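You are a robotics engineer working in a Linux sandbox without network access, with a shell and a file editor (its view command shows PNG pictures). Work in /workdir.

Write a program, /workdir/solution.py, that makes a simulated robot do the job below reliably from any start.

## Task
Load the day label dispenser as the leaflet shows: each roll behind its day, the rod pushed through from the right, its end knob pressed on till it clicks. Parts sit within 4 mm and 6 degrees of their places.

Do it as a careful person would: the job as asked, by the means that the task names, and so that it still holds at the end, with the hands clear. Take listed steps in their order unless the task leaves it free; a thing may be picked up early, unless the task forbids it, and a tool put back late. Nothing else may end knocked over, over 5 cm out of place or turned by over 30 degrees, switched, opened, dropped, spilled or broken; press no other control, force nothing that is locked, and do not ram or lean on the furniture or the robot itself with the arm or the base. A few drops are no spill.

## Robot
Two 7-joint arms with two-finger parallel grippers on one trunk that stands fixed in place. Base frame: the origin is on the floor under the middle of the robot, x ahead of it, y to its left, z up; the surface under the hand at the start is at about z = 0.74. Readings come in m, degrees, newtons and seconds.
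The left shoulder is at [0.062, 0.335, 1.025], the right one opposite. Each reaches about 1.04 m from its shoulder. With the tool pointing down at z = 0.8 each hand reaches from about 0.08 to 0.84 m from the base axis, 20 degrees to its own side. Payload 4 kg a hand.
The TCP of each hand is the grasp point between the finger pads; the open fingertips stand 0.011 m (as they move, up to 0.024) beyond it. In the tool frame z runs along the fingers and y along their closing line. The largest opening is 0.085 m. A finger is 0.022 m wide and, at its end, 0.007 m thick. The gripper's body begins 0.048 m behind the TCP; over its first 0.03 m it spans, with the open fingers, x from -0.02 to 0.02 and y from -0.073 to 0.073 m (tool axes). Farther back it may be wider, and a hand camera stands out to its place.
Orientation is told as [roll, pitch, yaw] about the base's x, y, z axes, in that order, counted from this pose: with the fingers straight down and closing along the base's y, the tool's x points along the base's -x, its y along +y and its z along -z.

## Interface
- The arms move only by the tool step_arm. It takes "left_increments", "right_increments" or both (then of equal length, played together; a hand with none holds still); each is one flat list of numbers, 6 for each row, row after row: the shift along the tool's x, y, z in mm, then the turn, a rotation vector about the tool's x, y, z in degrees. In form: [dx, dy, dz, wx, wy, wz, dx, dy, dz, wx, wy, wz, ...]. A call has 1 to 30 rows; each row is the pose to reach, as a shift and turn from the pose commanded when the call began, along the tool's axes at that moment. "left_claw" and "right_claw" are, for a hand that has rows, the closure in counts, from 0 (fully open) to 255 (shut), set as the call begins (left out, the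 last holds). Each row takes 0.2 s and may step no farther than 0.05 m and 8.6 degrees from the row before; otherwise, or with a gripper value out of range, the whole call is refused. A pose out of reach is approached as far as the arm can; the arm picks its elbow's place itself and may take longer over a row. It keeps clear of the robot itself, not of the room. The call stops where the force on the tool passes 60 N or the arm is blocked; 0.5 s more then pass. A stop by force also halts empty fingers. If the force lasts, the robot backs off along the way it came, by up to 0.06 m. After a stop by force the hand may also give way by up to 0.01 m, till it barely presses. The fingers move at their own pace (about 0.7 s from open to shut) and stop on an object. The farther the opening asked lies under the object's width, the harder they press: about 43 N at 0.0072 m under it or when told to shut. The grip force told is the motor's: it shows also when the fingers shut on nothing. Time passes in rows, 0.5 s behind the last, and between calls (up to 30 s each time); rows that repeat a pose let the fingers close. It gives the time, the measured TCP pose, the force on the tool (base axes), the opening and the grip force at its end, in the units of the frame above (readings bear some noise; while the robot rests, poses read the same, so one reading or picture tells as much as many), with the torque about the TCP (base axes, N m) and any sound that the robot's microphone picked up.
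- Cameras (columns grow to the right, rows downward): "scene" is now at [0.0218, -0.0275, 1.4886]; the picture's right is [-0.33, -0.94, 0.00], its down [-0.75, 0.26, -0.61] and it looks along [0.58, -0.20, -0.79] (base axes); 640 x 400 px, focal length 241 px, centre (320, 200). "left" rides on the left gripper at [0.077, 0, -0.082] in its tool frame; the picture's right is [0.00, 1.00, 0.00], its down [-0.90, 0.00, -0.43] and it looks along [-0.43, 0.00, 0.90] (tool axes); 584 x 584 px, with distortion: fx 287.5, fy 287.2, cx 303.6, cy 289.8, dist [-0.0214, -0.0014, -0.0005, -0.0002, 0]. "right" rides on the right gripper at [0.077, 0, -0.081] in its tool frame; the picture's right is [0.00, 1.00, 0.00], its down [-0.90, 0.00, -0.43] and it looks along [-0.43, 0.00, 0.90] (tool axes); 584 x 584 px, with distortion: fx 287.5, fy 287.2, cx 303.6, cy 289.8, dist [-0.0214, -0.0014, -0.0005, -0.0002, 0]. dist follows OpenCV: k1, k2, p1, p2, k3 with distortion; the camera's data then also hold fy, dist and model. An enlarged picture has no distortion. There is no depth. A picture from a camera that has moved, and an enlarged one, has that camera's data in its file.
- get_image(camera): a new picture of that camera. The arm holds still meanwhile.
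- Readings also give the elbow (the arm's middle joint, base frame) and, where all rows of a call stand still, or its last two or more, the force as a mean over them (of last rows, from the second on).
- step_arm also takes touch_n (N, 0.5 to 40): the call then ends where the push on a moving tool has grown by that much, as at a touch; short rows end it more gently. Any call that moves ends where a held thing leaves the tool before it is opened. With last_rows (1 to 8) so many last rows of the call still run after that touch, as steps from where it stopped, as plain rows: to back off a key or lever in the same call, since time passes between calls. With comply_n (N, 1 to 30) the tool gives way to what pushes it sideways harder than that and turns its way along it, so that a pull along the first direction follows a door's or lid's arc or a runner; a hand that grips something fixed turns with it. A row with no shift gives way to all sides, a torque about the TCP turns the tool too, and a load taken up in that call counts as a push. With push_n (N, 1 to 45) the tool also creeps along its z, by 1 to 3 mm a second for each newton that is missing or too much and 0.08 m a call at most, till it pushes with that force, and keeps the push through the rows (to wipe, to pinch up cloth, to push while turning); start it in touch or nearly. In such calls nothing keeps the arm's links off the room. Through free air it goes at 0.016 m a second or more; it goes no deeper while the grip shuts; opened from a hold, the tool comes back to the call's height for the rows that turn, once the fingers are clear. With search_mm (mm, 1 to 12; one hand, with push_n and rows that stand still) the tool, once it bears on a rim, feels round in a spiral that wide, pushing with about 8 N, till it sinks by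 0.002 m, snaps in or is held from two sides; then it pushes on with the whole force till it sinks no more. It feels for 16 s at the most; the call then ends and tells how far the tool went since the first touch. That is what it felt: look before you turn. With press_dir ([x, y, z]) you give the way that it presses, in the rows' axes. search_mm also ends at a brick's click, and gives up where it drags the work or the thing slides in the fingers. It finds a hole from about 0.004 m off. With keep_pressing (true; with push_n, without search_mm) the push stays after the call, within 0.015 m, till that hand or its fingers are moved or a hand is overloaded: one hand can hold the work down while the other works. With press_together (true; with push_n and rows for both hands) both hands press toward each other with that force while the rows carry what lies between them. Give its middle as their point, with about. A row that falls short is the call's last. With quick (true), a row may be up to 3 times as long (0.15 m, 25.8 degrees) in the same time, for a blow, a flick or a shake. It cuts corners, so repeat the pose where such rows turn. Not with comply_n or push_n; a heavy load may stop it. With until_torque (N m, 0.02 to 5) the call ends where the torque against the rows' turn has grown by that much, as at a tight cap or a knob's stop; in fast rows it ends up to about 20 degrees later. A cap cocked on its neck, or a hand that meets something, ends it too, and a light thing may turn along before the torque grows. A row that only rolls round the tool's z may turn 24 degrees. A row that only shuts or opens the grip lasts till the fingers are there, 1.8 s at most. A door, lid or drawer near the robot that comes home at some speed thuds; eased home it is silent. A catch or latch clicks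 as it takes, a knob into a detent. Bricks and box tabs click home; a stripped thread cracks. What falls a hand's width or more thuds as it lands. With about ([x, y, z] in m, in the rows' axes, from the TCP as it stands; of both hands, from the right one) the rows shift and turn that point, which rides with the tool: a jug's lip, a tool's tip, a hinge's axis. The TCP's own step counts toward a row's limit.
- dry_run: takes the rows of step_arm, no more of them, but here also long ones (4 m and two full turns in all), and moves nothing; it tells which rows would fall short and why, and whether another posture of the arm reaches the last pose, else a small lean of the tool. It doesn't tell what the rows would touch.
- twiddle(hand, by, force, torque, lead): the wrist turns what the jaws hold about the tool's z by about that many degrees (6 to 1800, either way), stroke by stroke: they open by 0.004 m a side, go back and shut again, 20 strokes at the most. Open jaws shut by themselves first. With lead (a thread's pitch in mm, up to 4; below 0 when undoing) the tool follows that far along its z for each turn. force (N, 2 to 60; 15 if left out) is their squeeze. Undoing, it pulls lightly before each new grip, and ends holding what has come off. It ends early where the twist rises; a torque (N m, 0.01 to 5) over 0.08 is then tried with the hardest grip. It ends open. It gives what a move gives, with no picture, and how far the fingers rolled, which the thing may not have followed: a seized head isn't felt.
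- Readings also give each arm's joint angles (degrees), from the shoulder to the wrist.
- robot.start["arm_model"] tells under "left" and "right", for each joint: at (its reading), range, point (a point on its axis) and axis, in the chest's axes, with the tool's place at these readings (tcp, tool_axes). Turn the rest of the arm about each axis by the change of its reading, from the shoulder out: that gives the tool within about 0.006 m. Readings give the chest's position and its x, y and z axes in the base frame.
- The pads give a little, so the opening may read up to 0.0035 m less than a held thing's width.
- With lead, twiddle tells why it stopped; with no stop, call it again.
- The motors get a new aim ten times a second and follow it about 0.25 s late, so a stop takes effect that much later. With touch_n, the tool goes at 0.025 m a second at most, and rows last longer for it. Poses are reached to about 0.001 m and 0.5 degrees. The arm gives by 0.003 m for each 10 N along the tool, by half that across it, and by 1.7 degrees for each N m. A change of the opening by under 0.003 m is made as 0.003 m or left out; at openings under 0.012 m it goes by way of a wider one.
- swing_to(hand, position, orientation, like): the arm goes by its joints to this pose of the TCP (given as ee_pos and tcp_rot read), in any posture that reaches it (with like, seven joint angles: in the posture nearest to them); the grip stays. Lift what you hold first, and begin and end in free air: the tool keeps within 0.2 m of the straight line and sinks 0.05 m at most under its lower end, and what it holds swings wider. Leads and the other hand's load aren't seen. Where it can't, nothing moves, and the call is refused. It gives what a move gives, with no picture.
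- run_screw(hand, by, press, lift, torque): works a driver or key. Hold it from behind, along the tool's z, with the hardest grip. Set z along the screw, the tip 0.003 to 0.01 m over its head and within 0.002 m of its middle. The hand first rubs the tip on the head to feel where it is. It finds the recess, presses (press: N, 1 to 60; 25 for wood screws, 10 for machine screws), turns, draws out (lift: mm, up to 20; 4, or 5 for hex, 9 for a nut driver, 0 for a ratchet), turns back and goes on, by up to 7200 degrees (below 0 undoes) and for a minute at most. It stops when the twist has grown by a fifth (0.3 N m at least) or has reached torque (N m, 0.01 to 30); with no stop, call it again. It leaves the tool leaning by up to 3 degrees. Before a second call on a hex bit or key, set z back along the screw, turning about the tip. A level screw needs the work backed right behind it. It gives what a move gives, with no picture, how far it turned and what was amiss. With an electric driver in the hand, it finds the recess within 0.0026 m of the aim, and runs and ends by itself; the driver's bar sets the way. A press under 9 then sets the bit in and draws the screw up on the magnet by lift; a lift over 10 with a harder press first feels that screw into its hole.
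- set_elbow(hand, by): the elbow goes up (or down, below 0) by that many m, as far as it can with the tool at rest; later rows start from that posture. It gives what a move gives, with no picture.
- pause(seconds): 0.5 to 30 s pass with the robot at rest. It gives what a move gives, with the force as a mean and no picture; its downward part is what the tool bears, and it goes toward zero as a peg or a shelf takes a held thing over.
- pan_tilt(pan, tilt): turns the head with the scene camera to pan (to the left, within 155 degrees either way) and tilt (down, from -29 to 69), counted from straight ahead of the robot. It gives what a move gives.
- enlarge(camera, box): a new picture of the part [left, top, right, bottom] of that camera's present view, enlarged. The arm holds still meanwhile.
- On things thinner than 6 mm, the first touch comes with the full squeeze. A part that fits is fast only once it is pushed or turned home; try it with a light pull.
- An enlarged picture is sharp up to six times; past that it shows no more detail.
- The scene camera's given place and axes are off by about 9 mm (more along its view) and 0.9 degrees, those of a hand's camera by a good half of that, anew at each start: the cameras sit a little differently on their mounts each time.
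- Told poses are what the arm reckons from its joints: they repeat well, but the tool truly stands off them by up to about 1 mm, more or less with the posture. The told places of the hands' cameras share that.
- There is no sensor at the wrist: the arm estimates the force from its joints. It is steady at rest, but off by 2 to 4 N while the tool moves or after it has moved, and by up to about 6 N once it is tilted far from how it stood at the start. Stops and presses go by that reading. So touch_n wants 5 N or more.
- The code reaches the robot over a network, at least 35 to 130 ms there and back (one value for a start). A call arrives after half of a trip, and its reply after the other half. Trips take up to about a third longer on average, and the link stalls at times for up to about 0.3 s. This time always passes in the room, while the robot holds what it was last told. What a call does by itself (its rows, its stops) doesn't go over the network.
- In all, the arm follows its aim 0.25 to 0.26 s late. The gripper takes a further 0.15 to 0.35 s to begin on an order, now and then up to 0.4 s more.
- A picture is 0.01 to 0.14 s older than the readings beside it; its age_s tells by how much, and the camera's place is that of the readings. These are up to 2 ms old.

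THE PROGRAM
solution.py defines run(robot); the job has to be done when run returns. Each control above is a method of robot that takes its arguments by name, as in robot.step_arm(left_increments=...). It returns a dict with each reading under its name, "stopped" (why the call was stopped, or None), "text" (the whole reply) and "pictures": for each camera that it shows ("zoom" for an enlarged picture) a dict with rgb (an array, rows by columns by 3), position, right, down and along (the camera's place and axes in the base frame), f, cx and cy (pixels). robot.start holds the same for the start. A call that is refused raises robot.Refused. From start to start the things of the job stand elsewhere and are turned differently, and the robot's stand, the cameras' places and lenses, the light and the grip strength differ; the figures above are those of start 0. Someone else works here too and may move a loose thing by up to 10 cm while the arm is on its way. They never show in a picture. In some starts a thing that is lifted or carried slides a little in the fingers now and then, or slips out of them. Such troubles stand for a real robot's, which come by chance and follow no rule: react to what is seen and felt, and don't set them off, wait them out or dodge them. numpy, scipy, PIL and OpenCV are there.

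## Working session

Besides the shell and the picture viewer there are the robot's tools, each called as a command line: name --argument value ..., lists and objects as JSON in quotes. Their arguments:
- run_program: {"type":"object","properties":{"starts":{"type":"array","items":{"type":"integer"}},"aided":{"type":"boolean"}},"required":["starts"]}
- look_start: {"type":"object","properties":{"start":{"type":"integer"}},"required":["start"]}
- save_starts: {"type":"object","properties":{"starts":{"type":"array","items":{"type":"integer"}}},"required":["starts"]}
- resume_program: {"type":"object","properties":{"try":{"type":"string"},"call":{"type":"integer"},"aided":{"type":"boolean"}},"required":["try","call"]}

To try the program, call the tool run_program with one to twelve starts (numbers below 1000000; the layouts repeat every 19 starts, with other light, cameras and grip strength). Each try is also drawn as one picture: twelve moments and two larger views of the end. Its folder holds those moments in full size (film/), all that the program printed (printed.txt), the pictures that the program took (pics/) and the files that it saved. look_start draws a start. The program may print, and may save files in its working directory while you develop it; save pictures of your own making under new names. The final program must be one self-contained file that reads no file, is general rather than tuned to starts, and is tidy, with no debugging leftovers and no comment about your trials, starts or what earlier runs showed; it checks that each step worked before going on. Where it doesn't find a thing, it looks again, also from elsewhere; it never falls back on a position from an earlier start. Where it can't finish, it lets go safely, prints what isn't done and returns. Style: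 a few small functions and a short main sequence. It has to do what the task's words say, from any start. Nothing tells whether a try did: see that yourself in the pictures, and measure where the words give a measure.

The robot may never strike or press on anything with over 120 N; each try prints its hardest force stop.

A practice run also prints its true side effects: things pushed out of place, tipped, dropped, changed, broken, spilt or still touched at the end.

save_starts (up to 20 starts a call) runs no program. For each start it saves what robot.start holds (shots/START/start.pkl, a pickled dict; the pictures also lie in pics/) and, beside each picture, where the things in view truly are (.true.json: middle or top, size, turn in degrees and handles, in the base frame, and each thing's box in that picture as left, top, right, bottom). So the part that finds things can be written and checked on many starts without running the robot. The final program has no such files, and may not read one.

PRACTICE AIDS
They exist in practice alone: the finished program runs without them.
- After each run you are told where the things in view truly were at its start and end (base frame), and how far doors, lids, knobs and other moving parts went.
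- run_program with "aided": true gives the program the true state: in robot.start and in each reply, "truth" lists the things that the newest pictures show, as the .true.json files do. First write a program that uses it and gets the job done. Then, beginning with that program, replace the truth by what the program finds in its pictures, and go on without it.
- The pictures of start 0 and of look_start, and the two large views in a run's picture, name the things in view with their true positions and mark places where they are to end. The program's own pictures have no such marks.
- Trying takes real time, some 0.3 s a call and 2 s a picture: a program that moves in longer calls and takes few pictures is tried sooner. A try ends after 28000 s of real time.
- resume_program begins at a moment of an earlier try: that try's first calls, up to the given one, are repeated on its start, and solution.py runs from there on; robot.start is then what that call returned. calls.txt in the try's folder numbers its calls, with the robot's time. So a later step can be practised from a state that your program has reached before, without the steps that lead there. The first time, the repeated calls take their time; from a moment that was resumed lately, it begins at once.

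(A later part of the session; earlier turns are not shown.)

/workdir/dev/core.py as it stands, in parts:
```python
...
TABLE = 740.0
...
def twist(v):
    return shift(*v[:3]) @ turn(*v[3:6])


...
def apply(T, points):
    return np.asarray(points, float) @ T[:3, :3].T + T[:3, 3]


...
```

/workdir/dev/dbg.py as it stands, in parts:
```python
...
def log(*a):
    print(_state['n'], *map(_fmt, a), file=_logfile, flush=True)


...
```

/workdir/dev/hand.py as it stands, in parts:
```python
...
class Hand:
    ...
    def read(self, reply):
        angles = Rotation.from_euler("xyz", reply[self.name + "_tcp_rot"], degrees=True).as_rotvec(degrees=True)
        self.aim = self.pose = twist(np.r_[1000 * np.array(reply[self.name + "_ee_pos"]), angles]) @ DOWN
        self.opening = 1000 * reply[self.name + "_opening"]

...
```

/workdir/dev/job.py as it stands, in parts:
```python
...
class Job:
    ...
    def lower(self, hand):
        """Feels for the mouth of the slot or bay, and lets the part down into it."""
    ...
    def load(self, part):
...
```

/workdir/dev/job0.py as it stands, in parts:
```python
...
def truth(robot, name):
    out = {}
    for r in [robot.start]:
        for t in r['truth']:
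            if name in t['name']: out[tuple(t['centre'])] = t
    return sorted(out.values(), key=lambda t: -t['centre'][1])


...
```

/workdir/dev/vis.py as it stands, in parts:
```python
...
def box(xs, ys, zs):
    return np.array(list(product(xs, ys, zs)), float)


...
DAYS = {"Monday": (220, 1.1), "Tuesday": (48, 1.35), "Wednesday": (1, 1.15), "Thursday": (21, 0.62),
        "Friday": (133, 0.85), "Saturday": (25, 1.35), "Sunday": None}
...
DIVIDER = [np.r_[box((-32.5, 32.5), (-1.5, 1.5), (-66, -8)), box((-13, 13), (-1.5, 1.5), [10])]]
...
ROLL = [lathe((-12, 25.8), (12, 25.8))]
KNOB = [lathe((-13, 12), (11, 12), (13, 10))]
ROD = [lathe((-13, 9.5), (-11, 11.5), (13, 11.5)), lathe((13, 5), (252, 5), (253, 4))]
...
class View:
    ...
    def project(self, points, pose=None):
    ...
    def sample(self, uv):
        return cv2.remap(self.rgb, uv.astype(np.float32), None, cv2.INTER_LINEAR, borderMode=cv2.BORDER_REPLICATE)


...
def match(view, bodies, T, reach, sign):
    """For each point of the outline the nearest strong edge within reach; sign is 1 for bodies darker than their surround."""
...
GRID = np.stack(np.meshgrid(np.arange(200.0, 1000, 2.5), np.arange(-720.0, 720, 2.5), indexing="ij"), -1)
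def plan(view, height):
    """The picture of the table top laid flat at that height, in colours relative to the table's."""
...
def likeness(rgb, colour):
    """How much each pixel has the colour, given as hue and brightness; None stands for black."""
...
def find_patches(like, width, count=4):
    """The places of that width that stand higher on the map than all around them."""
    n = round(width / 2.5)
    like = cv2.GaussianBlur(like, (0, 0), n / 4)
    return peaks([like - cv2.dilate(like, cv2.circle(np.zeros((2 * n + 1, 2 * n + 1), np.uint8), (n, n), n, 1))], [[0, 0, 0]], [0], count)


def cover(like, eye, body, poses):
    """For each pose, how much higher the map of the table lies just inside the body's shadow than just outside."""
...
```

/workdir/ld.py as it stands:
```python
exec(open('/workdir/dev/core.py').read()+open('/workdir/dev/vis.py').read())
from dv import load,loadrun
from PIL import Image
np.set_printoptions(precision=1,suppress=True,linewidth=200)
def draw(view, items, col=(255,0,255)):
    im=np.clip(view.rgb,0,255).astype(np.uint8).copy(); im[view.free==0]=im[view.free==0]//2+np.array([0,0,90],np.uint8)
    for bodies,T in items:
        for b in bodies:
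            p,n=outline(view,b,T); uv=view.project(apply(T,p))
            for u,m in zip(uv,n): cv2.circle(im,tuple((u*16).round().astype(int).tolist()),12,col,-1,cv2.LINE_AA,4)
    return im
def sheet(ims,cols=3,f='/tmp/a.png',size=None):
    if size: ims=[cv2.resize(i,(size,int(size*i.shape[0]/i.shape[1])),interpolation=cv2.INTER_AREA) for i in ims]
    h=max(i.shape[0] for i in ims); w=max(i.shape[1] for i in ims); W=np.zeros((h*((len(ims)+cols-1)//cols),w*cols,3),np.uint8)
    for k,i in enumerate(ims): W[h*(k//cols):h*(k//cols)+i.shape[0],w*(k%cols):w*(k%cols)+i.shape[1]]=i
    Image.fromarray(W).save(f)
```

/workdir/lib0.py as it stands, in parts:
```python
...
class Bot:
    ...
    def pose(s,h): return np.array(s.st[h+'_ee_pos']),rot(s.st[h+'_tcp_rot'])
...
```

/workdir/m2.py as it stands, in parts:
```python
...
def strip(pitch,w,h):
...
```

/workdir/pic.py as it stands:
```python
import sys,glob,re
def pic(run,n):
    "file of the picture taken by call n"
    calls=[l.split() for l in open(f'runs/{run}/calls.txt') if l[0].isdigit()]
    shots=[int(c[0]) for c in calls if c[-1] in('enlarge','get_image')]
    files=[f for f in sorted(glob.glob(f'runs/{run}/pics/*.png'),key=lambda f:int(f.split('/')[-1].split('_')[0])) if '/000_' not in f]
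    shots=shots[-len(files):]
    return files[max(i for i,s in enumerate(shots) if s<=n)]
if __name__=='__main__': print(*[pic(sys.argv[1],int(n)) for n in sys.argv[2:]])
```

run_program --starts '[114,115,116,117,118,119,120,121,122,123]' --aided true

```text
start 114: the program ran to its end; ended at 134 s after 78 calls; force stops 0; side effects: none; picture: runs/021_start114/film.png
truly, at the start (base frame, m): label dispenser middle [0.562, -0.042, 0.768], turned -94.0 degrees; roll divider middle [0.457, -0.3, 0.786], turned -86.0 degrees; roll divider middle [0.46, -0.342, 0.786], turned -86.0 degrees; roll divider middle [0.463, -0.384, 0.786], turned -86.0 degrees; roll divider middle [0.466, -0.426, 0.786], turned -86.0 degrees; roll divider middle [0.469, -0.468, 0.786], turned -86.0 degrees; roll divider middle [0.472, -0.51, 0.786], turned -86.0 degrees; monday label roll middle [0.412, 0.025, 0.773], turned -88.0 degrees; tuesday label roll middle [0.393, -0.142, 0.773], turned -88.0 degrees; wednesday label roll middle [0.432, 0.192, 0.773], turned -88.0 degrees; thursday label roll middle [0.399, -0.086, 0.773], turned -88.0 degrees; friday label roll middle [0.425, 0.136, 0.773], turned -88.0 degrees; saturday label roll middle [0.406, -0.031, 0.773], turned -88.0 degrees; sunday label roll middle [0.419, 0.08, 0.773], turned -88.0 degrees; dispenser rod middle [0.719, -0.187, 0.767], turned -172.0 degrees; end knob middle [0.676, 0.178, 0.76], turned -26.0 degrees
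truly, at the end (base frame, m): label dispenser middle [0.562, -0.042, 0.768], turned -94.0 degrees; roll divider middle [0.457, -0.3, 0.786], turned -86.0 degrees; roll divider middle [0.46, -0.342, 0.786], turned -86.0 degrees; roll divider middle [0.463, -0.384, 0.786], turned -86.0 degrees; roll divider middle [0.466, -0.426, 0.786], turned -86.0 degrees; roll divider middle [0.469, -0.468, 0.786], turned -86.0 degrees; roll divider middle [0.472, -0.51, 0.786], turned -86.0 degrees; monday label roll middle [0.412, 0.025, 0.773], turned -88.0 degrees; tuesday label roll middle [0.393, -0.142, 0.773], turned -88.0 degrees; wednesday label roll middle [0.432, 0.192, 0.773], turned -88.0 degrees; thursday label roll middle [0.399, -0.086, 0.773], turned -88.0 degrees; friday label roll middle [0.425, 0.136, 0.773], turned -88.0 degrees; saturday label roll middle [0.406, -0.031, 0.773], turned -88.0 degrees; sunday label roll middle [0.419, 0.08, 0.773], turned -88.0 degrees; dispenser rod middle [0.719, -0.187, 0.767], turned -172.0 degrees; end knob middle [0.676, 0.178, 0.76], turned -26.0 degrees

start 115: the program ran to its end; ended at 121 s after 73 calls; force stops 0; side effects: none; picture: runs/021_start115/film.png
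truly, at the start (base frame, m): label dispenser middle [0.65, 0.094, 0.768], turned -101.0 degrees; roll divider middle [0.6, -0.152, 0.786], turned -98.0 degrees; roll divider middle [0.594, -0.194, 0.786], turned -98.0 degrees; roll divider middle [0.588, -0.235, 0.786], turned -98.0 degrees; roll divider middle [0.582, -0.277, 0.786], turned -98.0 degrees; roll divider middle [0.576, -0.319, 0.786], turned -98.0 degrees; roll divider middle [0.571, -0.36, 0.786], turned -98.0 degrees; monday label roll middle [0.513, 0.107, 0.773], turned -88.0 degrees; tuesday label roll middle [0.511, -0.061, 0.773], turned -88.0 degrees; wednesday label roll middle [0.516, 0.275, 0.773], turned -89.0 degrees; thursday label roll middle [0.512, -0.005, 0.773], turned -89.0 degrees; friday label roll middle [0.515, 0.219, 0.773], turned -88.0 degrees; saturday label roll middle [0.513, 0.051, 0.773], turned -88.0 degrees; sunday label roll middle [0.514, 0.163, 0.773], turned -89.0 degrees; dispenser rod middle [0.724, -0.183, 0.767], turned -158.0 degrees; end knob middle [0.728, 0.311, 0.76], turned -26.0 degrees
truly, at the end (base frame, m): label dispenser middle [0.65, 0.094, 0.768], turned -101.0 degrees; roll divider middle [0.6, -0.152, 0.786], turned -98.0 degrees; roll divider middle [0.594, -0.194, 0.786], turned -98.0 degrees; roll divider middle [0.588, -0.235, 0.786], turned -98.0 degrees; roll divider middle [0.582, -0.277, 0.786], turned -98.0 degrees; roll divider middle [0.576, -0.319, 0.786], turned -98.0 degrees; roll divider middle [0.571, -0.36, 0.786], turned -98.0 degrees; monday label roll middle [0.513, 0.107, 0.773], turned -88.0 degrees; tuesday label roll middle [0.511, -0.061, 0.773], turned -88.0 degrees; wednesday label roll middle [0.516, 0.275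, 0.773], turned -89.0 degrees; thursday label roll middle [0.512, -0.005, 0.773], turned -89.0 degrees; friday label roll middle [0.515, 0.219, 0.773], turned -88.0 degrees; saturday label roll middle [0.513, 0.051, 0.773], turned -88.0 degrees; sunday label roll middle [0.514, 0.163, 0.773], turned -89.0 degrees; dispenser rod middle [0.724, -0.183, 0.767], turned -158.0 degrees; end knob middle [0.728, 0.311, 0.76], turned -26.0 degrees

start 116: the program ran to its end; ended at 143 s after 78 calls; force stops 0; side effects: none; picture: runs/021_start116/film.png
truly, at the start (base frame, m): label dispenser middle [0.608, 0.096, 0.768], turned -94.0 degrees; roll divider middle [0.533, -0.094, 0.786], turned -97.0 degrees; roll divider middle [0.528, -0.136, 0.786], turned -97.0 degrees; roll divider middle [0.523, -0.178, 0.786], turned -97.0 degrees; roll divider middle [0.517, -0.219, 0.786], turned -97.0 degrees; roll divider middle [0.512, -0.261, 0.786], turned -97.0 degrees; roll divider middle [0.506, -0.303, 0.786], turned -97.0 degrees; monday label roll middle [0.463, 0.159, 0.773], turned -87.0 degrees; tuesday label roll middle [0.459, -0.009, 0.773], turned -89.0 degrees; wednesday label roll middle [0.468, 0.327, 0.773], turned -89.0 degrees; thursday label roll middle [0.46, 0.047, 0.773], turned -89.0 degrees; friday label roll middle [0.467, 0.271, 0.773], turned -87.0 degrees; saturday label roll middle [0.462, 0.103, 0.773], turned -87.0 degrees; sunday label roll middle [0.465, 0.215, 0.773], turned -89.0 degrees; dispenser rod middle [0.729, -0.228, 0.767], turned 178.0 degrees; end knob middle [0.754, 0.253, 0.76], turned -6.0 degrees
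truly, at the end (base frame, m): label dispenser middle [0.608, 0.096, 0.768], turned -94.0 degrees; roll divider middle [0.533, -0.094, 0.786], turned -97.0 degrees; roll divider middle [0.528, -0.136, 0.786], turned -97.0 degrees; roll divider middle [0.523, -0.178, 0.786], turned -97.0 degrees; roll divider middle [0.517, -0.219, 0.786], turned -97.0 degrees; roll divider middle [0.512, -0.261, 0.786], turned -97.0 degrees; roll divider middle [0.506, -0.303, 0.786], turned -97.0 degrees; monday label roll middle [0.463, 0.159, 0.773], turned -87.0 degrees; tuesday label roll middle [0.459, -0.009, 0.773], turned -89.0 degrees; wednesday label roll middle [0.468, 0.327, 0.773], turned -89.0 degrees; thursday label roll middle [0.46, 0.047, 0.773], turned -89.0 degrees; friday label roll middle [0.467, 0.271, 0.773], turned -87.0 degrees; saturday label roll middle [0.462, 0.103, 0.773], turned -87.0 degrees; sunday label roll middle [0.465, 0.215, 0.773], turned -89.0 degrees; dispenser rod middle [0.729, -0.228, 0.767], turned 178.0 degrees; end knob middle [0.754, 0.253, 0.76], turned -6.0 degrees

start 117: the program ran to its end; ended at 155 s after 81 calls; force stops 0; side effects: none; picture: runs/021_start117/film.png
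truly, at the start (base frame, m): label dispenser middle [0.61, 0.026, 0.768], turned -92.0 degrees; roll divider middle [0.515, -0.191, 0.786], turned -96.0 degrees; roll divider middle [0.511, -0.232, 0.786], turned -96.0 degrees; roll divider middle [0.506, -0.274, 0.786], turned -96.0 degrees; roll divider middle [0.502, -0.316, 0.786], turned -96.0 degrees; roll divider middle [0.498, -0.358, 0.786], turned -96.0 degrees; roll divider middle [0.494, -0.4, 0.786], turned -96.0 degrees; monday label roll middle [0.419, 0.07, 0.773], turned -86.0 degrees; tuesday label roll middle [0.444, -0.096, 0.773], turned -86.0 degrees; wednesday label roll middle [0.394, 0.236, 0.773], turned -86.0 degrees; thursday label roll middle [0.436, -0.041, 0.773], turned -86.0 degrees; friday label roll middle [0.402, 0.181, 0.773], turned -86.0 degrees; saturday label roll middle [0.427, 0.014, 0.773], turned -86.0 degrees; sunday label roll middle [0.411, 0.125, 0.773], turned -86.0 degrees; dispenser rod middle [0.638, -0.277, 0.767], turned -171.0 degrees; end knob middle [0.537, 0.19, 0.76], turned -10.0 degrees
truly, at the end (base frame, m): label dispenser middle [0.61, 0.026, 0.768], turned -92.0 degrees; roll divider middle [0.515, -0.191, 0.786], turned -96.0 degrees; roll divider middle [0.511, -0.232, 0.786], turned -96.0 degrees; roll divider middle [0.506, -0.274, 0.786], turned -96.0 degrees; roll divider middle [0.502, -0.316, 0.786], turned -96.0 degrees; roll divider middle [0.498, -0.358, 0.786], turned -96.0 degrees; roll divider middle [0.494, -0.4, 0.786], turned -96.0 degrees; monday label roll middle [0.419, 0.07, 0.773], turned -86.0 degrees; tuesday label roll middle [0.444, -0.096, 0.773], turned -86.0 degrees; wednesday label roll middle [0.394, 0.236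, 0.773], turned -86.0 degrees; thursday label roll middle [0.436, -0.041, 0.773], turned -86.0 degrees; friday label roll middle [0.402, 0.181, 0.773], turned -86.0 degrees; saturday label roll middle [0.427, 0.014, 0.773], turned -86.0 degrees; sunday label roll middle [0.411, 0.125, 0.773], turned -86.0 degrees; dispenser rod middle [0.638, -0.277, 0.767], turned -171.0 degrees; end knob middle [0.537, 0.19, 0.76], turned -10.0 degrees

start 118: the program ran to its end; ended at 139 s after 65 calls; force stops 0; side effects: none; picture: runs/021_start118/film.png
truly, at the start (base frame, m): label dispenser middle [0.649, -0.075, 0.768], turned -95.0 degrees; roll divider middle [0.602, -0.265, 0.786], turned -71.0 degrees; roll divider middle [0.616, -0.305, 0.786], turned -71.0 degrees; roll divider middle [0.629, -0.345, 0.786], turned -71.0 degrees; roll divider middle [0.643, -0.384, 0.786], turned -71.0 degrees; roll divider middle [0.657, -0.424, 0.786], turned -71.0 degrees; roll divider middle [0.67, -0.464, 0.786], turned -71.0 degrees; monday label roll middle [0.49, 0.023, 0.773], turned -88.0 degrees; tuesday label roll middle [0.491, -0.145, 0.773], turned -88.0 degrees; wednesday label roll middle [0.489, 0.191, 0.773], turned -89.0 degrees; thursday label roll middle [0.49, -0.089, 0.773], turned -89.0 degrees; friday label roll middle [0.489, 0.135, 0.773], turned -88.0 degrees; saturday label roll middle [0.49, -0.033, 0.773], turned -88.0 degrees; sunday label roll middle [0.49, 0.079, 0.773], turned -89.0 degrees; dispenser rod middle [0.784, -0.349, 0.767], turned -170.0 degrees; end knob middle [0.617, 0.224, 0.76], turned -27.0 degrees
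truly, at the end (base frame, m): label dispenser middle [0.649, -0.075, 0.768], turned -95.0 degrees; roll divider middle [0.602, -0.265, 0.786], turned -71.0 degrees; roll divider middle [0.616, -0.305, 0.786], turned -71.0 degrees; roll divider middle [0.629, -0.345, 0.786], turned -71.0 degrees; roll divider middle [0.643, -0.384, 0.786], turned -71.0 degrees; roll divider middle [0.657, -0.424, 0.786], turned -71.0 degrees; roll divider middle [0.67, -0.464, 0.786], turned -71.0 degrees; monday label roll middle [0.49, 0.023, 0.773], turned -88.0 degrees; tuesday label roll middle [0.491, -0.145, 0.773], turned -88.0 degrees; wednesday label roll middle [0.489, 0.191, 0.773], turned -89.0 degrees; thursday label roll middle [0.49, -0.089, 0.773], turned -89.0 degrees; friday label roll middle [0.489, 0.135, 0.773], turned -88.0 degrees; saturday label roll middle [0.49, -0.033, 0.773], turned -88.0 degrees; sunday label roll middle [0.49, 0.079, 0.773], turned -89.0 degrees; dispenser rod middle [0.784, -0.349, 0.767], turned -170.0 degrees; end knob middle [0.617, 0.224, 0.76], turned -27.0 degrees

start 119: the program ran to its end; ended at 198 s after 113 calls; force stops 0; side effects: none; picture: runs/021_start119/film.png
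truly, at the start (base frame, m): label dispenser middle [0.589, 0.196, 0.768], turned -87.0 degrees; roll divider middle [0.511, -0.097, 0.786], turned -99.0 degrees; roll divider middle [0.504, -0.138, 0.786], turned -99.0 degrees; roll divider middle [0.497, -0.18, 0.786], turned -99.0 degrees; roll divider middle [0.491, -0.221, 0.786], turned -99.0 degrees; roll divider middle [0.484, -0.263, 0.786], turned -99.0 degrees; roll divider middle [0.478, -0.304, 0.786], turned -99.0 degrees; monday label roll middle [0.417, 0.234, 0.773], turned 0.0 degrees; tuesday label roll middle [0.436, 0.067, 0.773], turned 0.0 degrees; wednesday label roll middle [0.397, 0.401, 0.773], turned 0.0 degrees; thursday label roll middle [0.43, 0.123, 0.773], turned 0.0 degrees; friday label roll middle [0.404, 0.345, 0.773], turned 0.0 degrees; saturday label roll middle [0.423, 0.178, 0.773], turned 0.0 degrees; sunday label roll middle [0.41, 0.289, 0.773], turned 0.0 degrees; dispenser rod middle [0.637, -0.154, 0.767], turned 162.0 degrees; end knob middle [0.563, 0.364, 0.76], turned -35.0 degrees
truly, at the end (base frame, m): label dispenser middle [0.589, 0.196, 0.768], turned -87.0 degrees; roll divider middle [0.511, -0.097, 0.786], turned -99.0 degrees; roll divider middle [0.504, -0.138, 0.786], turned -99.0 degrees; roll divider middle [0.497, -0.18, 0.786], turned -99.0 degrees; roll divider middle [0.491, -0.221, 0.786], turned -99.0 degrees; roll divider middle [0.484, -0.263, 0.786], turned -99.0 degrees; roll divider middle [0.478, -0.304, 0.786], turned -99.0 degrees; monday label roll middle [0.417, 0.234, 0.773], turned 0.0 degrees; tuesday label roll middle [0.436, 0.067, 0.773], turned 0.0 degrees; wednesday label roll middle [0.397, 0.401, 0.773], turned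 0.0 degrees; thursday label roll middle [0.43, 0.123, 0.773], turned 0.0 degrees; friday label roll middle [0.404, 0.345, 0.773], turned 0.0 degrees; saturday label roll middle [0.423, 0.178, 0.773], turned 0.0 degrees; sunday label roll middle [0.41, 0.289, 0.773], turned 0.0 degrees; dispenser rod middle [0.637, -0.154, 0.767], turned 162.0 degrees; end knob middle [0.563, 0.364, 0.76], turned -35.0 degrees

start 120: the program ran to its end; ended at 111 s after 64 calls; force stops 0; side effects: none; picture: runs/021_start120/film.png
truly, at the start (base frame, m): label dispenser middle [0.544, 0.114, 0.768], turned -98.0 degrees; roll divider middle [0.421, -0.147, 0.786], turned -62.0 degrees; roll divider middle [0.441, -0.184, 0.786], turned -62.0 degrees; roll divider middle [0.461, -0.221, 0.786], turned -62.0 degrees; roll divider middle [0.481, -0.258, 0.786], turned -62.0 degrees; roll divider middle [0.501, -0.295, 0.786], turned -62.0 degrees; roll divider middle [0.52, -0.332, 0.786], turned -62.0 degrees; monday label roll middle [0.405, 0.253, 0.773], turned 0.0 degrees; tuesday label roll middle [0.389, 0.086, 0.773], turned 0.0 degrees; wednesday label roll middle [0.42, 0.42, 0.773], turned 0.0 degrees; thursday label roll middle [0.394, 0.142, 0.773], turned 0.0 degrees; friday label roll middle [0.415, 0.365, 0.773], turned 0.0 degrees; saturday label roll middle [0.4, 0.197, 0.773], turned 0.0 degrees; sunday label roll middle [0.41, 0.309, 0.773], turned 0.0 degrees; dispenser rod middle [0.694, -0.117, 0.767], turned -171.0 degrees; end knob middle [0.564, 0.305, 0.76], turned 3.0 degrees
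truly, at the end (base frame, m): label dispenser middle [0.544, 0.114, 0.768], turned -98.0 degrees; roll divider middle [0.421, -0.147, 0.786], turned -62.0 degrees; roll divider middle [0.441, -0.184, 0.786], turned -62.0 degrees; roll divider middle [0.461, -0.221, 0.786], turned -62.0 degrees; roll divider middle [0.481, -0.258, 0.786], turned -62.0 degrees; roll divider middle [0.501, -0.295, 0.786], turned -62.0 degrees; roll divider middle [0.52, -0.332, 0.786], turned -62.0 degrees; monday label roll middle [0.405, 0.253, 0.773], turned 0.0 degrees; tuesday label roll middle [0.389, 0.086, 0.773], turned 0.0 degrees; wednesday label roll middle [0.42, 0.42, 0.773], turned 0.0 degrees; thursday label roll middle [0.394, 0.142, 0.773], turned 0.0 degrees; friday label roll middle [0.415, 0.365, 0.773], turned 0.0 degrees; saturday label roll middle [0.4, 0.197, 0.773], turned 0.0 degrees; sunday label roll middle [0.41, 0.309, 0.773], turned 0.0 degrees; dispenser rod middle [0.694, -0.117, 0.767], turned -171.0 degrees; end knob middle [0.564, 0.305, 0.76], turned 3.0 degrees

start 121: the program ran to its end; ended at 191 s after 98 calls; force stops 0; side effects: none; picture: runs/021_start121/film.png
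truly, at the start (base frame, m): label dispenser middle [0.615, 0.196, 0.768], turned -111.0 degrees; roll divider middle [0.577, -0.075, 0.786], turned -79.0 degrees; roll divider middle [0.585, -0.116, 0.786], turned -79.0 degrees; roll divider middle [0.593, -0.157, 0.786], turned -79.0 degrees; roll divider middle [0.601, -0.198, 0.786], turned -79.0 degrees; roll divider middle [0.609, -0.24, 0.786], turned -79.0 degrees; roll divider middle [0.618, -0.281, 0.786], turned -79.0 degrees; monday label roll middle [0.446, 0.292, 0.773], turned -88.0 degrees; tuesday label roll middle [0.444, 0.124, 0.773], turned -88.0 degrees; wednesday label roll middle [0.448, 0.46, 0.773], turned -89.0 degrees; thursday label roll middle [0.444, 0.18, 0.773], turned -89.0 degrees; friday label roll middle [0.447, 0.404, 0.773], turned -88.0 degrees; saturday label roll middle [0.445, 0.236, 0.773], turned -88.0 degrees; sunday label roll middle [0.446, 0.348, 0.773], turned -89.0 degrees; dispenser rod middle [0.769, -0.062, 0.767], turned 176.0 degrees; end knob middle [0.638, 0.447, 0.76], turned -36.0 degrees
truly, at the end (base frame, m): label dispenser middle [0.615, 0.196, 0.768], turned -111.0 degrees; roll divider middle [0.577, -0.075, 0.786], turned -79.0 degrees; roll divider middle [0.585, -0.116, 0.786], turned -79.0 degrees; roll divider middle [0.593, -0.157, 0.786], turned -79.0 degrees; roll divider middle [0.601, -0.198, 0.786], turned -79.0 degrees; roll divider middle [0.609, -0.24, 0.786], turned -79.0 degrees; roll divider middle [0.618, -0.281, 0.786], turned -79.0 degrees; monday label roll middle [0.446, 0.292, 0.773], turned -88.0 degrees; tuesday label roll middle [0.444, 0.124, 0.773], turned -88.0 degrees; wednesday label roll middle [0.448, 0.46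, 0.773], turned -89.0 degrees; thursday label roll middle [0.444, 0.18, 0.773], turned -89.0 degrees; friday label roll middle [0.447, 0.404, 0.773], turned -88.0 degrees; saturday label roll middle [0.445, 0.236, 0.773], turned -88.0 degrees; sunday label roll middle [0.446, 0.348, 0.773], turned -89.0 degrees; dispenser rod middle [0.769, -0.062, 0.767], turned 176.0 degrees; end knob middle [0.638, 0.447, 0.76], turned -36.0 degrees

start 122: the program ran to its end; ended at 132 s after 66 calls; force stops 0; side effects: none; picture: runs/021_start122/film.png
truly, at the start (base frame, m): label dispenser middle [0.714, -0.016, 0.768], turned -82.0 degrees; roll divider middle [0.544, -0.28, 0.786], turned -60.0 degrees; roll divider middle [0.565, -0.317, 0.786], turned -60.0 degrees; roll divider middle [0.586, -0.353, 0.786], turned -60.0 degrees; roll divider middle [0.608, -0.389, 0.786], turned -60.0 degrees; roll divider middle [0.629, -0.425, 0.786], turned -60.0 degrees; roll divider middle [0.65, -0.462, 0.786], turned -60.0 degrees; monday label roll middle [0.534, 0.096, 0.773], turned -86.0 degrees; tuesday label roll middle [0.523, -0.072, 0.773], turned -86.0 degrees; wednesday label roll middle [0.544, 0.263, 0.773], turned -88.0 degrees; thursday label roll middle [0.526, -0.016, 0.773], turned -88.0 degrees; friday label roll middle [0.541, 0.207, 0.773], turned -86.0 degrees; saturday label roll middle [0.53, 0.04, 0.773], turned -86.0 degrees; sunday label roll middle [0.537, 0.151, 0.773], turned -90.0 degrees; dispenser rod middle [0.751, -0.361, 0.767], turned 173.0 degrees; end knob middle [0.799, 0.205, 0.76], turned 17.0 degrees
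truly, at the end (base frame, m): label dispenser middle [0.714, -0.016, 0.768], turned -82.0 degrees; roll divider middle [0.544, -0.28, 0.786], turned -60.0 degrees; roll divider middle [0.565, -0.317, 0.786], turned -60.0 degrees; roll divider middle [0.586, -0.353, 0.786], turned -60.0 degrees; roll divider middle [0.608, -0.389, 0.786], turned -60.0 degrees; roll divider middle [0.629, -0.425, 0.786], turned -60.0 degrees; roll divider middle [0.65, -0.462, 0.786], turned -60.0 degrees; monday label roll middle [0.534, 0.096, 0.773], turned -86.0 degrees; tuesday label roll middle [0.523, -0.072, 0.773], turned -86.0 degrees; wednesday label roll middle [0.544, 0.263, 0.773], turned -88.0 degrees; thursday label roll middle [0.526, -0.016, 0.773], turned -88.0 degrees; friday label roll middle [0.541, 0.207, 0.773], turned -86.0 degrees; saturday label roll middle [0.53, 0.04, 0.773], turned -86.0 degrees; sunday label roll middle [0.537, 0.151, 0.773], turned -90.0 degrees; dispenser rod middle [0.751, -0.361, 0.767], turned 173.0 degrees; end knob middle [0.799, 0.205, 0.76], turned 17.0 degrees

start 123: the program ran to its end; ended at 153 s after 71 calls; force stops 0; side effects: none; picture: runs/021_start123/film.png
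truly, at the start (base frame, m): label dispenser middle [0.536, 0.175, 0.768], turned -95.0 degrees; roll divider middle [0.525, 0.0, 0.786], turned -100.0 degrees; roll divider middle [0.518, -0.041, 0.786], turned -100.0 degrees; roll divider middle [0.511, -0.082, 0.786], turned -100.0 degrees; roll divider middle [0.504, -0.124, 0.786], turned -100.0 degrees; roll divider middle [0.496, -0.165, 0.786], turned -100.0 degrees; roll divider middle [0.489, -0.206, 0.786], turned -100.0 degrees; monday label roll middle [0.403, 0.267, 0.773], turned 0.0 degrees; tuesday label roll middle [0.399, 0.099, 0.773], turned 0.0 degrees; wednesday label roll middle [0.408, 0.435, 0.773], turned 0.0 degrees; thursday label roll middle [0.4, 0.155, 0.773], turned 0.0 degrees; friday label roll middle [0.407, 0.379, 0.773], turned 0.0 degrees; saturday label roll middle [0.402, 0.211, 0.773], turned 0.0 degrees; sunday label roll middle [0.405, 0.323, 0.773], turned 0.0 degrees; dispenser rod middle [0.669, -0.048, 0.767], turned 174.0 degrees; end knob middle [0.589, 0.398, 0.76], turned -2.0 degrees
truly, at the end (base frame, m): label dispenser middle [0.536, 0.175, 0.768], turned -95.0 degrees; roll divider middle [0.525, 0.0, 0.786], turned -100.0 degrees; roll divider middle [0.518, -0.041, 0.786], turned -100.0 degrees; roll divider middle [0.511, -0.082, 0.786], turned -100.0 degrees; roll divider middle [0.504, -0.124, 0.786], turned -100.0 degrees; roll divider middle [0.496, -0.165, 0.786], turned -100.0 degrees; roll divider middle [0.489, -0.206, 0.786], turned -100.0 degrees; monday label roll middle [0.403, 0.267, 0.773], turned 0.0 degrees; tuesday label roll middle [0.399, 0.099, 0.773], turned 0.0 degrees; wednesday label roll middle [0.408, 0.435, 0.773],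 turned 0.0 degrees; thursday label roll middle [0.4, 0.155, 0.773], turned 0.0 degrees; friday label roll middle [0.407, 0.379, 0.773], turned 0.0 degrees; saturday label roll middle [0.402, 0.211, 0.773], turned 0.0 degrees; sunday label roll middle [0.405, 0.323, 0.773], turned 0.0 degrees; dispenser rod middle [0.669, -0.048, 0.767], turned 174.0 degrees; end knob middle [0.589, 0.398, 0.76], turned -2.0 degrees
```

```bash
cd /workdir; cat > sp.py <<'E'
import sys,glob,re,numpy as np
for d in sorted(glob.glob(f'runs/{sys.argv[1]}_*')):
    L=open(d+'/log.txt').read().splitlines(); out=[]
    for l in L:
        m=re.match(r'(\d+) spot (\S+)(?: roll)? ([\d.]+)',l)
        if m: out.append(f'{m[2][:3]}{m[3][1:] if m[3][0]=="0" else "1"}'+(f'@{m[1]}' if float(m[3])<.85 else ''))
        m=re.match(r'(\d+) dividers',l)
        if m: out.append('D['+' '.join(x[1:] if x[0]=='0' else '1' for x in re.findall(r'\] ([\d.]+)\]',l))+f']@{m[1]}')
        m=re.match(r'(\d+) FOUND (.*) \[(.*)\] (\w+)',l)
        if m and (np.linalg.norm([float(x) for x in m[3].split()])>5 or m[4]=='True'): out.append('!!'+l)
    print(d[-3:],' '.join(out))
E
python sp.py 021; grep -h mount runs/021_*/log.txt | awk 'NR%2==0{print $(NF-1),$NF}' | tr '\n' ';'
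```

```text
114 rod.96 D[.88 1 .90 .87 .97 .88 .39]@50 Mon.99 Tue.95 Wed1 Thu.98 Fri1 Sat.86 Sun.42@60 Sun.21@61 Sun.42@62 Sun.40@63 Sun.43@66 Sun.39@67 Sun.37@68 Sun.30@69 Sun.49@73 Sun.95 kno.99
115 rod.88 D[.93 1 .93 .89 1 1 .38]@50 Mon.97 Tue.39@55 Tue.89 Wed.98 Thu.98 Fri.98 Sat.85 Sun.41@61 Sun.52@62 Sun.70@63 Sun.28@64 Sun.41@67 Sun.49@68 Sun.40@69 Sun.80@70 !!70 FOUND Sunday roll roll divider [23.6 -15.4 13.2] False kno1
116 rod.90 D[.88 .86 .96 .99 .85 .88 .45]@50 Mon.99 Tue.95 Wed.96 Thu.98 Fri1 Sat.87 Sun.44@60 Sun.37@61 Sun.50@62 Sun.46@63 Sun.36@66 Sun.34@67 Sun.43@68 Sun.42@69 Sun.35@73 Sun.91 kno.91
117 rod.92 D[.88 .89 1 1 .83 .90 .90]@50 D[.88 .94 .83 .83 .87 .84 .28]@53 Mon.99 Tue.97 Wed.95 Thu.95 Fri1 Sat.92 Sun.44@63 Sun.53@64 Sun.52@65 Sun.37@66 !!66 FOUND Wednesday roll wednesday label roll [4.7 -1.5 7.4] False Sun.54@69 Sun.41@70 Sun.40@71 Sun.57@72 Sun.64@76 Sun.86 kno.96
118 rod.84@47 D[.78 .85 .97 .94 .85 .87 .36]@50 Mon1 Tue.93 Wed.95 Thu.98 Fri1 Sat.92 Sun.43@60 Sun.65@61 Sun.93 kno1
119 rod.92 D[1 .89 .86 .89 .88 .66 .24]@50 D[.92 .85 .87 .85 .65 .61 .21]@53 D[.32 .82 .85 .88 .84 .68 .58]@56 D[.26 .29 .40 .33 .30 .26 .24]@60 D[.44 .29 .31 .32 .29 .25 .19]@63 D[.88 .91 .74 .83 .99 .00 .44]@67 D[.03 .24 .34 .39 .43 .49 .33]@79 D[1 .00 .91 .97 .69 .64 .34]@91 !!99 FOUND divider 6 label dispenser [27.9 36.2 -54.4] True Mon.99 Tue.90 Wed.97 Thu.95 Fri1 Sat.88 Sun.31@109 Sun.87 !!110 FOUND Wednesday roll wednesday label roll [1.23 -1.45 5.7] False !!110 FOUND Sunday roll roll divider [22.2 -20.7 9.3] False kno1
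120 rod.97 D[.91 .97 .92 .92 .88 1 .38]@50 Mon.95 Tue.93 Wed.93 Thu.97 Fri.99 Sat.99 Sun.41@60 Sun.99 !!61 FOUND Monday roll monday label roll [3.2 -0.16 7.3] False !!61 FOUND Thursday roll thursday label roll [3.3 1.6 6.0] False kno1 !!64 FOUND knob end knob [3.1 0.44 4.6] False
121 rod.90 D[1 .82 .67 1 .84 .69 .18]@50 D[.33 .89 .90 .51 .85 .40 .25]@53 D[1 .89 .82 .97 .88 .64 .21]@56 D[.32 .90 .89 1 .83 .73 .62]@59 D[.92 1 .85 .86 .98 .84 .29]@62 Mon.84@66 Tue.90 Wed.90 Thu.88 Fri.95 Sat.97 Sun.65@72 Sun.64@73 Sun.62@74 Sun.71@75 !!75 FOUND Monday roll monday label roll [3.1 1.6 6.2] False !!75 FOUND Wednesday roll wednesday label roll [2.9 -1.8 6.9] False !!75 FOUND Thursday roll thursday label roll [2.0 2.2 5.0] False !!75 FOUND Saturday roll saturday label roll [2.7 1.6 6.1] False Sun.72@78 Sun.72@79 Sun.71@80 Sun.48@81 Sun.23@85 Sun.62@86 Sun.52@87 Sun.26@88 Sun.41@92 Sun.76@93 Sun.34@94 Sun.94 kno1
122 rod.89 D[.42 .83 .91 1 .94 .81 .58]@50 D[.80 .86 .89 .93 .83 .83 .39]@53 Mon1 Tue.92 Wed.88 Thu.93 Fri1 Sat.99 Sun.97 kno.99
123 rod.93 D[.97 .85 .94 1 .91 .91 .82]@50 Mon.99 Tue.92 Wed.98 Thu.97 Fri1 Sat.87 Sun.45@60 Sun.66@61 Sun.48@62 Sun.63@63 Sun.44@66 Sun.62@67 Sun1 kno1
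9 0.32;9 0.72;9 0.52;9 0.34;9 0.50;9 0.44;9 0.42;9 0.45;9 0.44;9 0.50;9 0.47;9 0.42;9 0.65;9 0.61;9 0.62;9 1.22;9 0.33;9 0.32;9 0.77;9 0.45;
```

```bash
cd /workdir && grep -E "stray|study" runs/021_start119/log.txt | cut -c1-120; cat > rv.py <<'E'
exec(open('/workdir/ld.py').read())
import re
from pic import pic
def mounts(run):
    m={}
    for l in open(f'/workdir/runs/{run}/log.txt'):
        k=re.match(r'\d+ mount (\w+) \[(.*?)\]',l)
        if k: m[k[1]]=twist(np.array([float(x) for x in k[2].split()])[:6])
    return m
def view(run,n,hand=None):
    f=pic(run,n); p=load(f); k=p['name'].split('_')[1]
    return View(p,mounts(run)[hand or k])
E
cat > t15.py <<'E'
exec(open('/workdir/rv.py').read())
ims=[]
for s in (114,115,116,121):
    run=f'021_start{s}'
    n=[int(l.split()[0]) for l in open(f'runs/{run}/log.txt') if 'spot Monday' in l][0]
    v=view(run,n-1); rgb=plan(v,33.5); like=likeness(rgb,None)
    im=(np.clip(rgb*.75,0,1)*255).astype(np.uint8); lk=(np.dstack([like]*3)*255).astype(np.uint8)
    for T in find_patches(like,48,8):
        i,j=((T[:2,3]-GRID[0,0])/2.5).astype(int); cv2.circle(lk,(int(j),int(i)),6,(255,0,0),1)
    c=lambda a:np.ascontiguousarray(a[40:230,150:470][::-1,::-1])
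    ims+=[c(im),c(lk)]
sheet(ims,2,size=640)
E
python t15.py
```

```text
68 stray divider 6 0.79 [409.8 397.7 779.0 -49.2 -60.1 -27.0]
69 stray divider 6 0.70 [661.2 -120.5 759.5 49.2 -89.9 63.1]
70 stray divider 6 0.66 [571.5 361.0 809.1 -30.9 -34.9 -98.5]
71 stray divider 6 0.83 [643.9 86.4 775.9 -109.1 38.5 -86.5]
72 stray divider 6 0.53 [622.0 -236.3 796.2 -45.9 -29.5 -99.0]
73 stray divider 6 0.53 [491.3 47.7 813.3 81.8 -64.2 20.4]
75 study divider 6 0.51 [641.8 93.0 774.7 -113.5 40.3 -83.0]
80 stray divider 6 0.44 [801.1 348.1 821.2 -58.7 -15.7 11.2]
81 stray divider 6 0.34 [847.1 361.8 773.7 -61.8 -92.7 74.8]
82 stray divider 6 0.42 [748.2 124.9 830.8 -7.8 -67.1 122.7]
83 stray divider 6 0.53 [420.5 92.3 836.6 -37.3 -39.7 35.5]
84 stray divider 6 0.68 [395.3 331.0 753.0 146.1 15.2 -53.2]
85 stray divider 6 0.36 [551.2 370.3 756.9 -159.9 -29.9 47.5]
87 study divider 6 0.38 [399.5 335.5 743.6 146.5 8.5 -41.7]
92 stray divider 6 0.83 [633.3 -114.2 763.7 90.3 67.5 -73.1]
93 stray divider 6 0.82 [590.1 53.2 826.9 30.3 55.6 -168.1]
94 stray divider 6 0.65 [613.5 138.2 813.4 -32.4 -77.7 -100.6]
95 stray divider 6 0.79 [458.5 57.5 823.4 19.6 21.3 -84.9]
96 stray divider 6 0.85 [557.8 184.3 832.3 -50.0 33.5 76.7]
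97 stray divider 6 0.66 [601.1 126.2 819.5 -122.3 96.2 34.7]
99 study divider 6 0.78 [558.7 182.2 839.0 -46.3 36.6 82.1]
```

View /tmp/a.png

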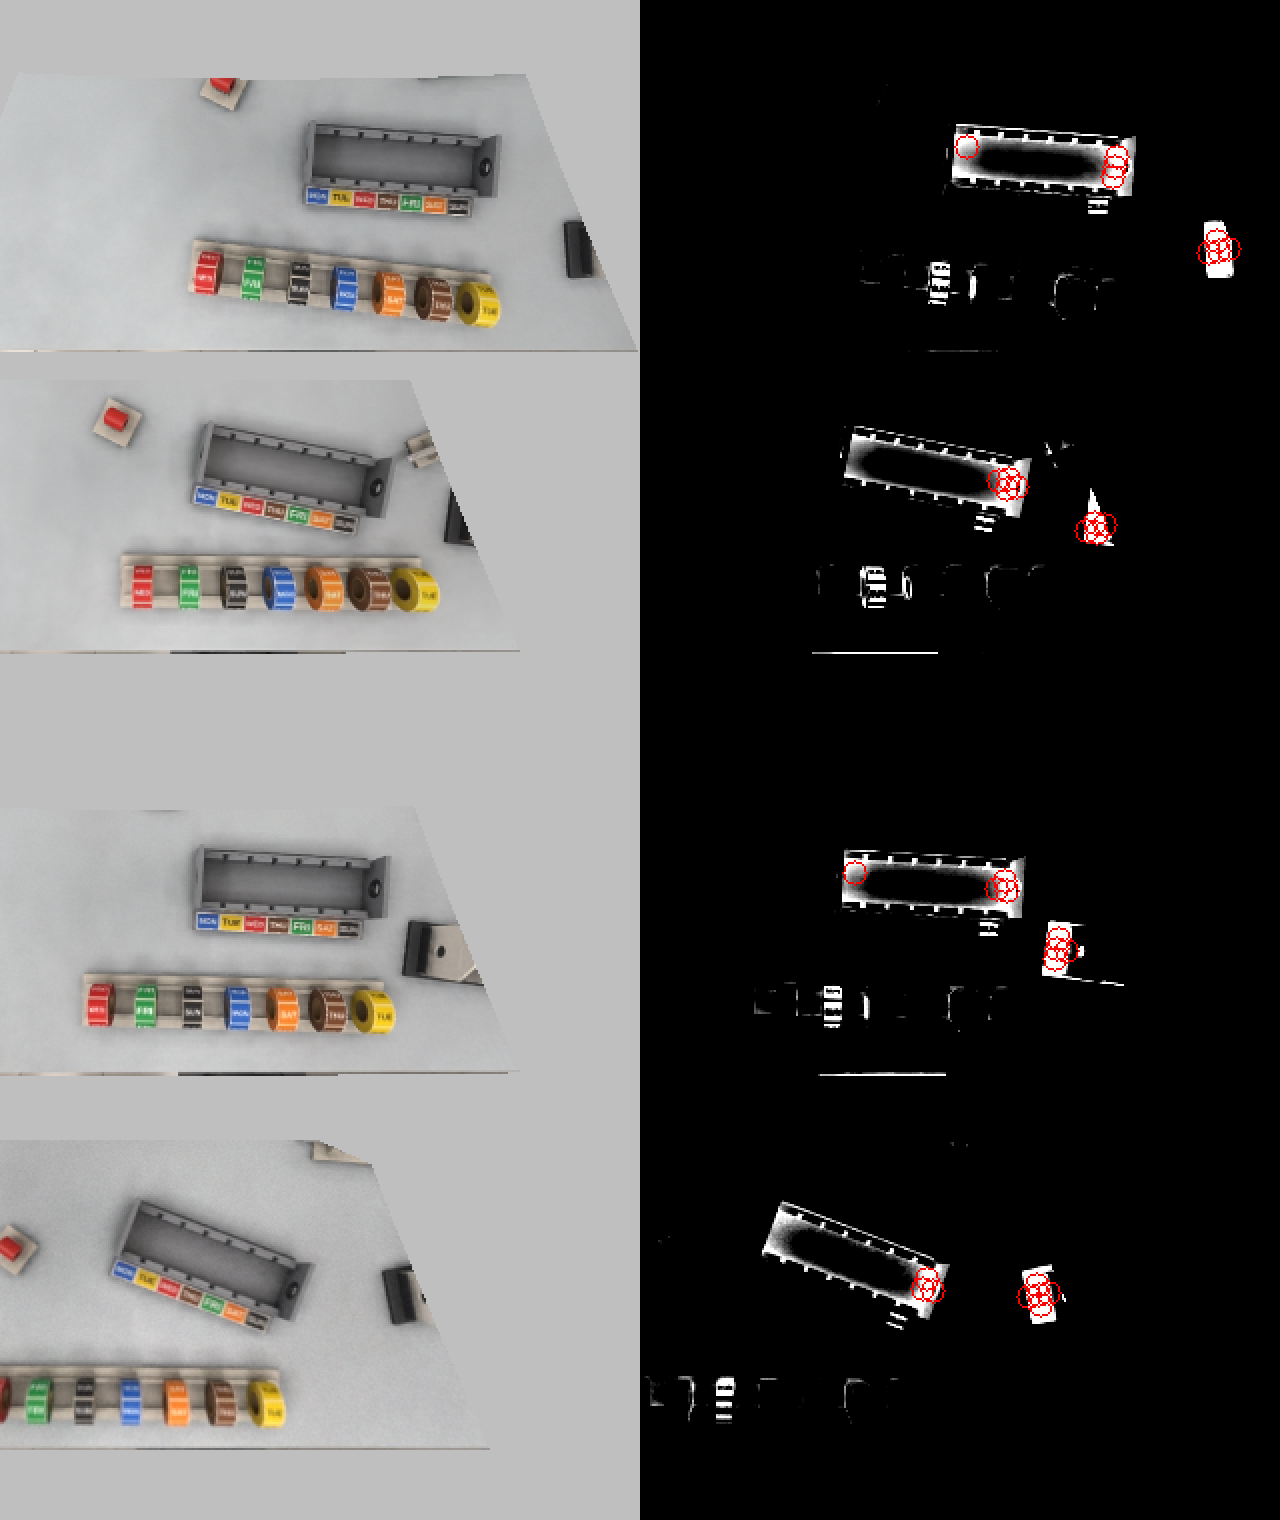

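```bash
cd /workdir && cat > t16.py <<'E'
exec(open('/workdir/rv.py').read())
import glob,ast,sys
res={}
for d in sorted(sum((glob.glob(f'runs/{r}_*') for r in sys.argv[1:]),[])):
    run=d[5:]
    wides=[int(l.split()[0]) for l in open(d+'/calls.txt') if l.strip().endswith('get_image')]
    tr={int(l.split(' ',1)[0]):ast.literal_eval(l.split(' ',1)[1]) for l in open(d+'/truth.txt')}
    cache={}
    for l in open(d+'/log.txt'):
        m=re.match(r'(\d+) (spot|stray) (\S+).*? ([\d.]+) \[(.*)\]',l)
        if not m or float(m[4])<.6 : continue
        n=int(m[1]); w=max(x for x in wides if x<n); T=twist(np.array([float(x) for x in m[5].split()]))
        if w not in cache:
            v=view(run,w); cache[w]=v,plan(v,0)
        v,rgb=cache[w]; eye=v.pose[:3,3]; name=m[3]
        body=DIVIDER if name=='divider' else ROD if name=='rod' else KNOB if name=='knob' else ROLL
        mid=apply(T,[0,0,-28] if body is DIVIDER else [0,120,0] if body is ROD else [0,0,0])
        true=any(name.lower() in t[0] and norm(1000*np.array(t[1])-mid)<17 for t in tr[w])
        if body is DIVIDER:
            p=apply(T,box((-20,0,20),[0],(-58,-22,-10))); uv=v.project(p); 
            q=eye[:2]+(p-eye)[:,:2]*(TABLE-eye[2])/(p-eye)[:,2:]; ij=((q-GRID[0,0])/2.5).round().astype(int).clip(0,[319,575])
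            face=np.median(rgb[ij[:,0],ij[:,1]],0); like=np.exp(-(norm(rgb/face-1,axis=2)/.25)**2)
        else: like=likeness(rgb,DAYS.get(name,DAYS['Wednesday'] if name=='knob' else None))
        c=cover(like,eye,body[0],T[None])[0]
        res.setdefault((name if name in('divider','rod','knob','Sunday') else 'roll',true),[]).append((float(m[4]),round(float(c),2)))
for k in sorted(res): print(k,' '.join(f'{a}/{b}' for a,b in sorted(res[k],key=lambda x:x[1] if k[1] else -x[1])[:22]))
E
python t16.py 020 021
```

```text
('Sunday', False) 0.92/1.53 0.66/1.16 0.68/1.04 0.74/0.99 0.65/0.98 0.8/0.96 0.65/0.89 0.71/0.89 0.72/0.75 0.7/0.74 0.87/0.74 0.71/0.74 0.64/0.73 0.74/0.61 0.62/0.27 0.72/0.27 0.64/0.21 0.63/-0.19 0.62/-0.29
('Sunday', True) 0.62/0.41 0.94/0.62 0.76/1.07 0.86/1.21 1.0/1.22 0.97/1.3 0.93/1.32 0.9/1.48 0.91/1.61 0.99/1.62 0.95/1.66
('divider', False) 0.85/1.59 0.82/1.17 0.83/0.89 0.83/0.73 0.66/0.37 0.68/0.36 0.7/0.35 0.79/0.19 0.79/0.12 0.65/0.11 0.66/-0.28
('divider', True) 0.88/2.12 0.93/2.28
('knob', True) 0.96/1.49 1.0/1.49 1.0/1.53 0.99/1.6 1.0/1.61 1.0/1.63 1.0/1.63 1.0/1.66 1.0/1.72 0.91/1.79 0.99/1.8
('rod', False) 0.7/0.97 0.69/0.86 0.62/0.04 0.74/0.01
('rod', True) 0.9/1.81 0.92/1.83 0.84/1.86 0.92/1.86 0.89/1.86 0.61/1.9 0.96/1.92 0.93/1.92 0.88/1.95 0.92/1.97 0.88/1.97 0.61/1.98 0.84/1.98 0.97/1.98 0.9/2.01
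('roll', False) 0.83/1.35 0.93/1.34 0.63/1.32 0.93/1.31 0.82/1.29 0.92/1.26 0.6/1.24 0.85/1.23 0.86/1.23 0.86/1.21 0.87/1.21 0.85/1.2 0.83/1.19 0.82/1.19 0.82/1.19 0.83/1.16 0.84/1.14 0.86/1.13 0.85/1.13 0.6/1.12 0.62/1.11 0.94/1.09
('roll', True) 0.76/0.15 0.95/0.55 0.97/0.67 1.0/0.71 1.0/0.76 0.99/0.77 0.95/0.79 1.0/0.8 1.0/0.85 0.98/0.9 1.0/0.91 1.0/0.93 0.9/0.96 0.99/0.97 0.99/1.0 1.0/1.03 0.98/1.06 0.88/1.07 0.97/1.09 0.95/1.1 0.89/1.1 1.0/1.1
```

```bash
cd /workdir && cat > t17.py <<'E'
exec(open('/workdir/rv.py').read())
import glob,ast,sys
ims=[]
for run in ('021_start119','020_start7'):
    d='runs/'+run
    wides=[int(l.split()[0]) for l in open(d+'/calls.txt') if l.strip().endswith('get_image')]
    for l in open(d+'/log.txt'):
        m=re.match(r'(\d+) (study|stray) (divider).*? ([\d.]+) \[(.*)\]',l)
        if not m or float(m[4])<.7 : continue
        n=int(m[1]); w=max(x for x in wides if x<n); T=twist(np.array([float(x) for x in m[5].split()]))
        v=view(run,n,load(pic(run,w))['name'].split('_')[1])
        s=v.sample(v.project(apply(T,box((-27,-14,14,27),[0],(-61,-48,-28,-14))))[None])[0]
        print(n,m[4],(norm(s/np.median(s,0)-1,axis=1)<.3).mean(), s.mean()/np.percentile(v.rgb,80))
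        ims.append(draw(v,[(DIVIDER,T)]))
sheet(ims,4,size=340)
E
python t17.py
```

```text
68 0.79 0.125 0.6271481
69 0.70 0.1875 0.67628413
71 0.83 0.9375 0.4280854
92 0.83 1.0 0.89799076
93 0.82 1.0 0.4567176
95 0.79 0.25 0.48049998
96 0.85 0.9375 0.71727586
99 0.78 0.0 0.53827924
110 0.88 1.0 1.1279178
169 0.93 1.0 1.0571408
```

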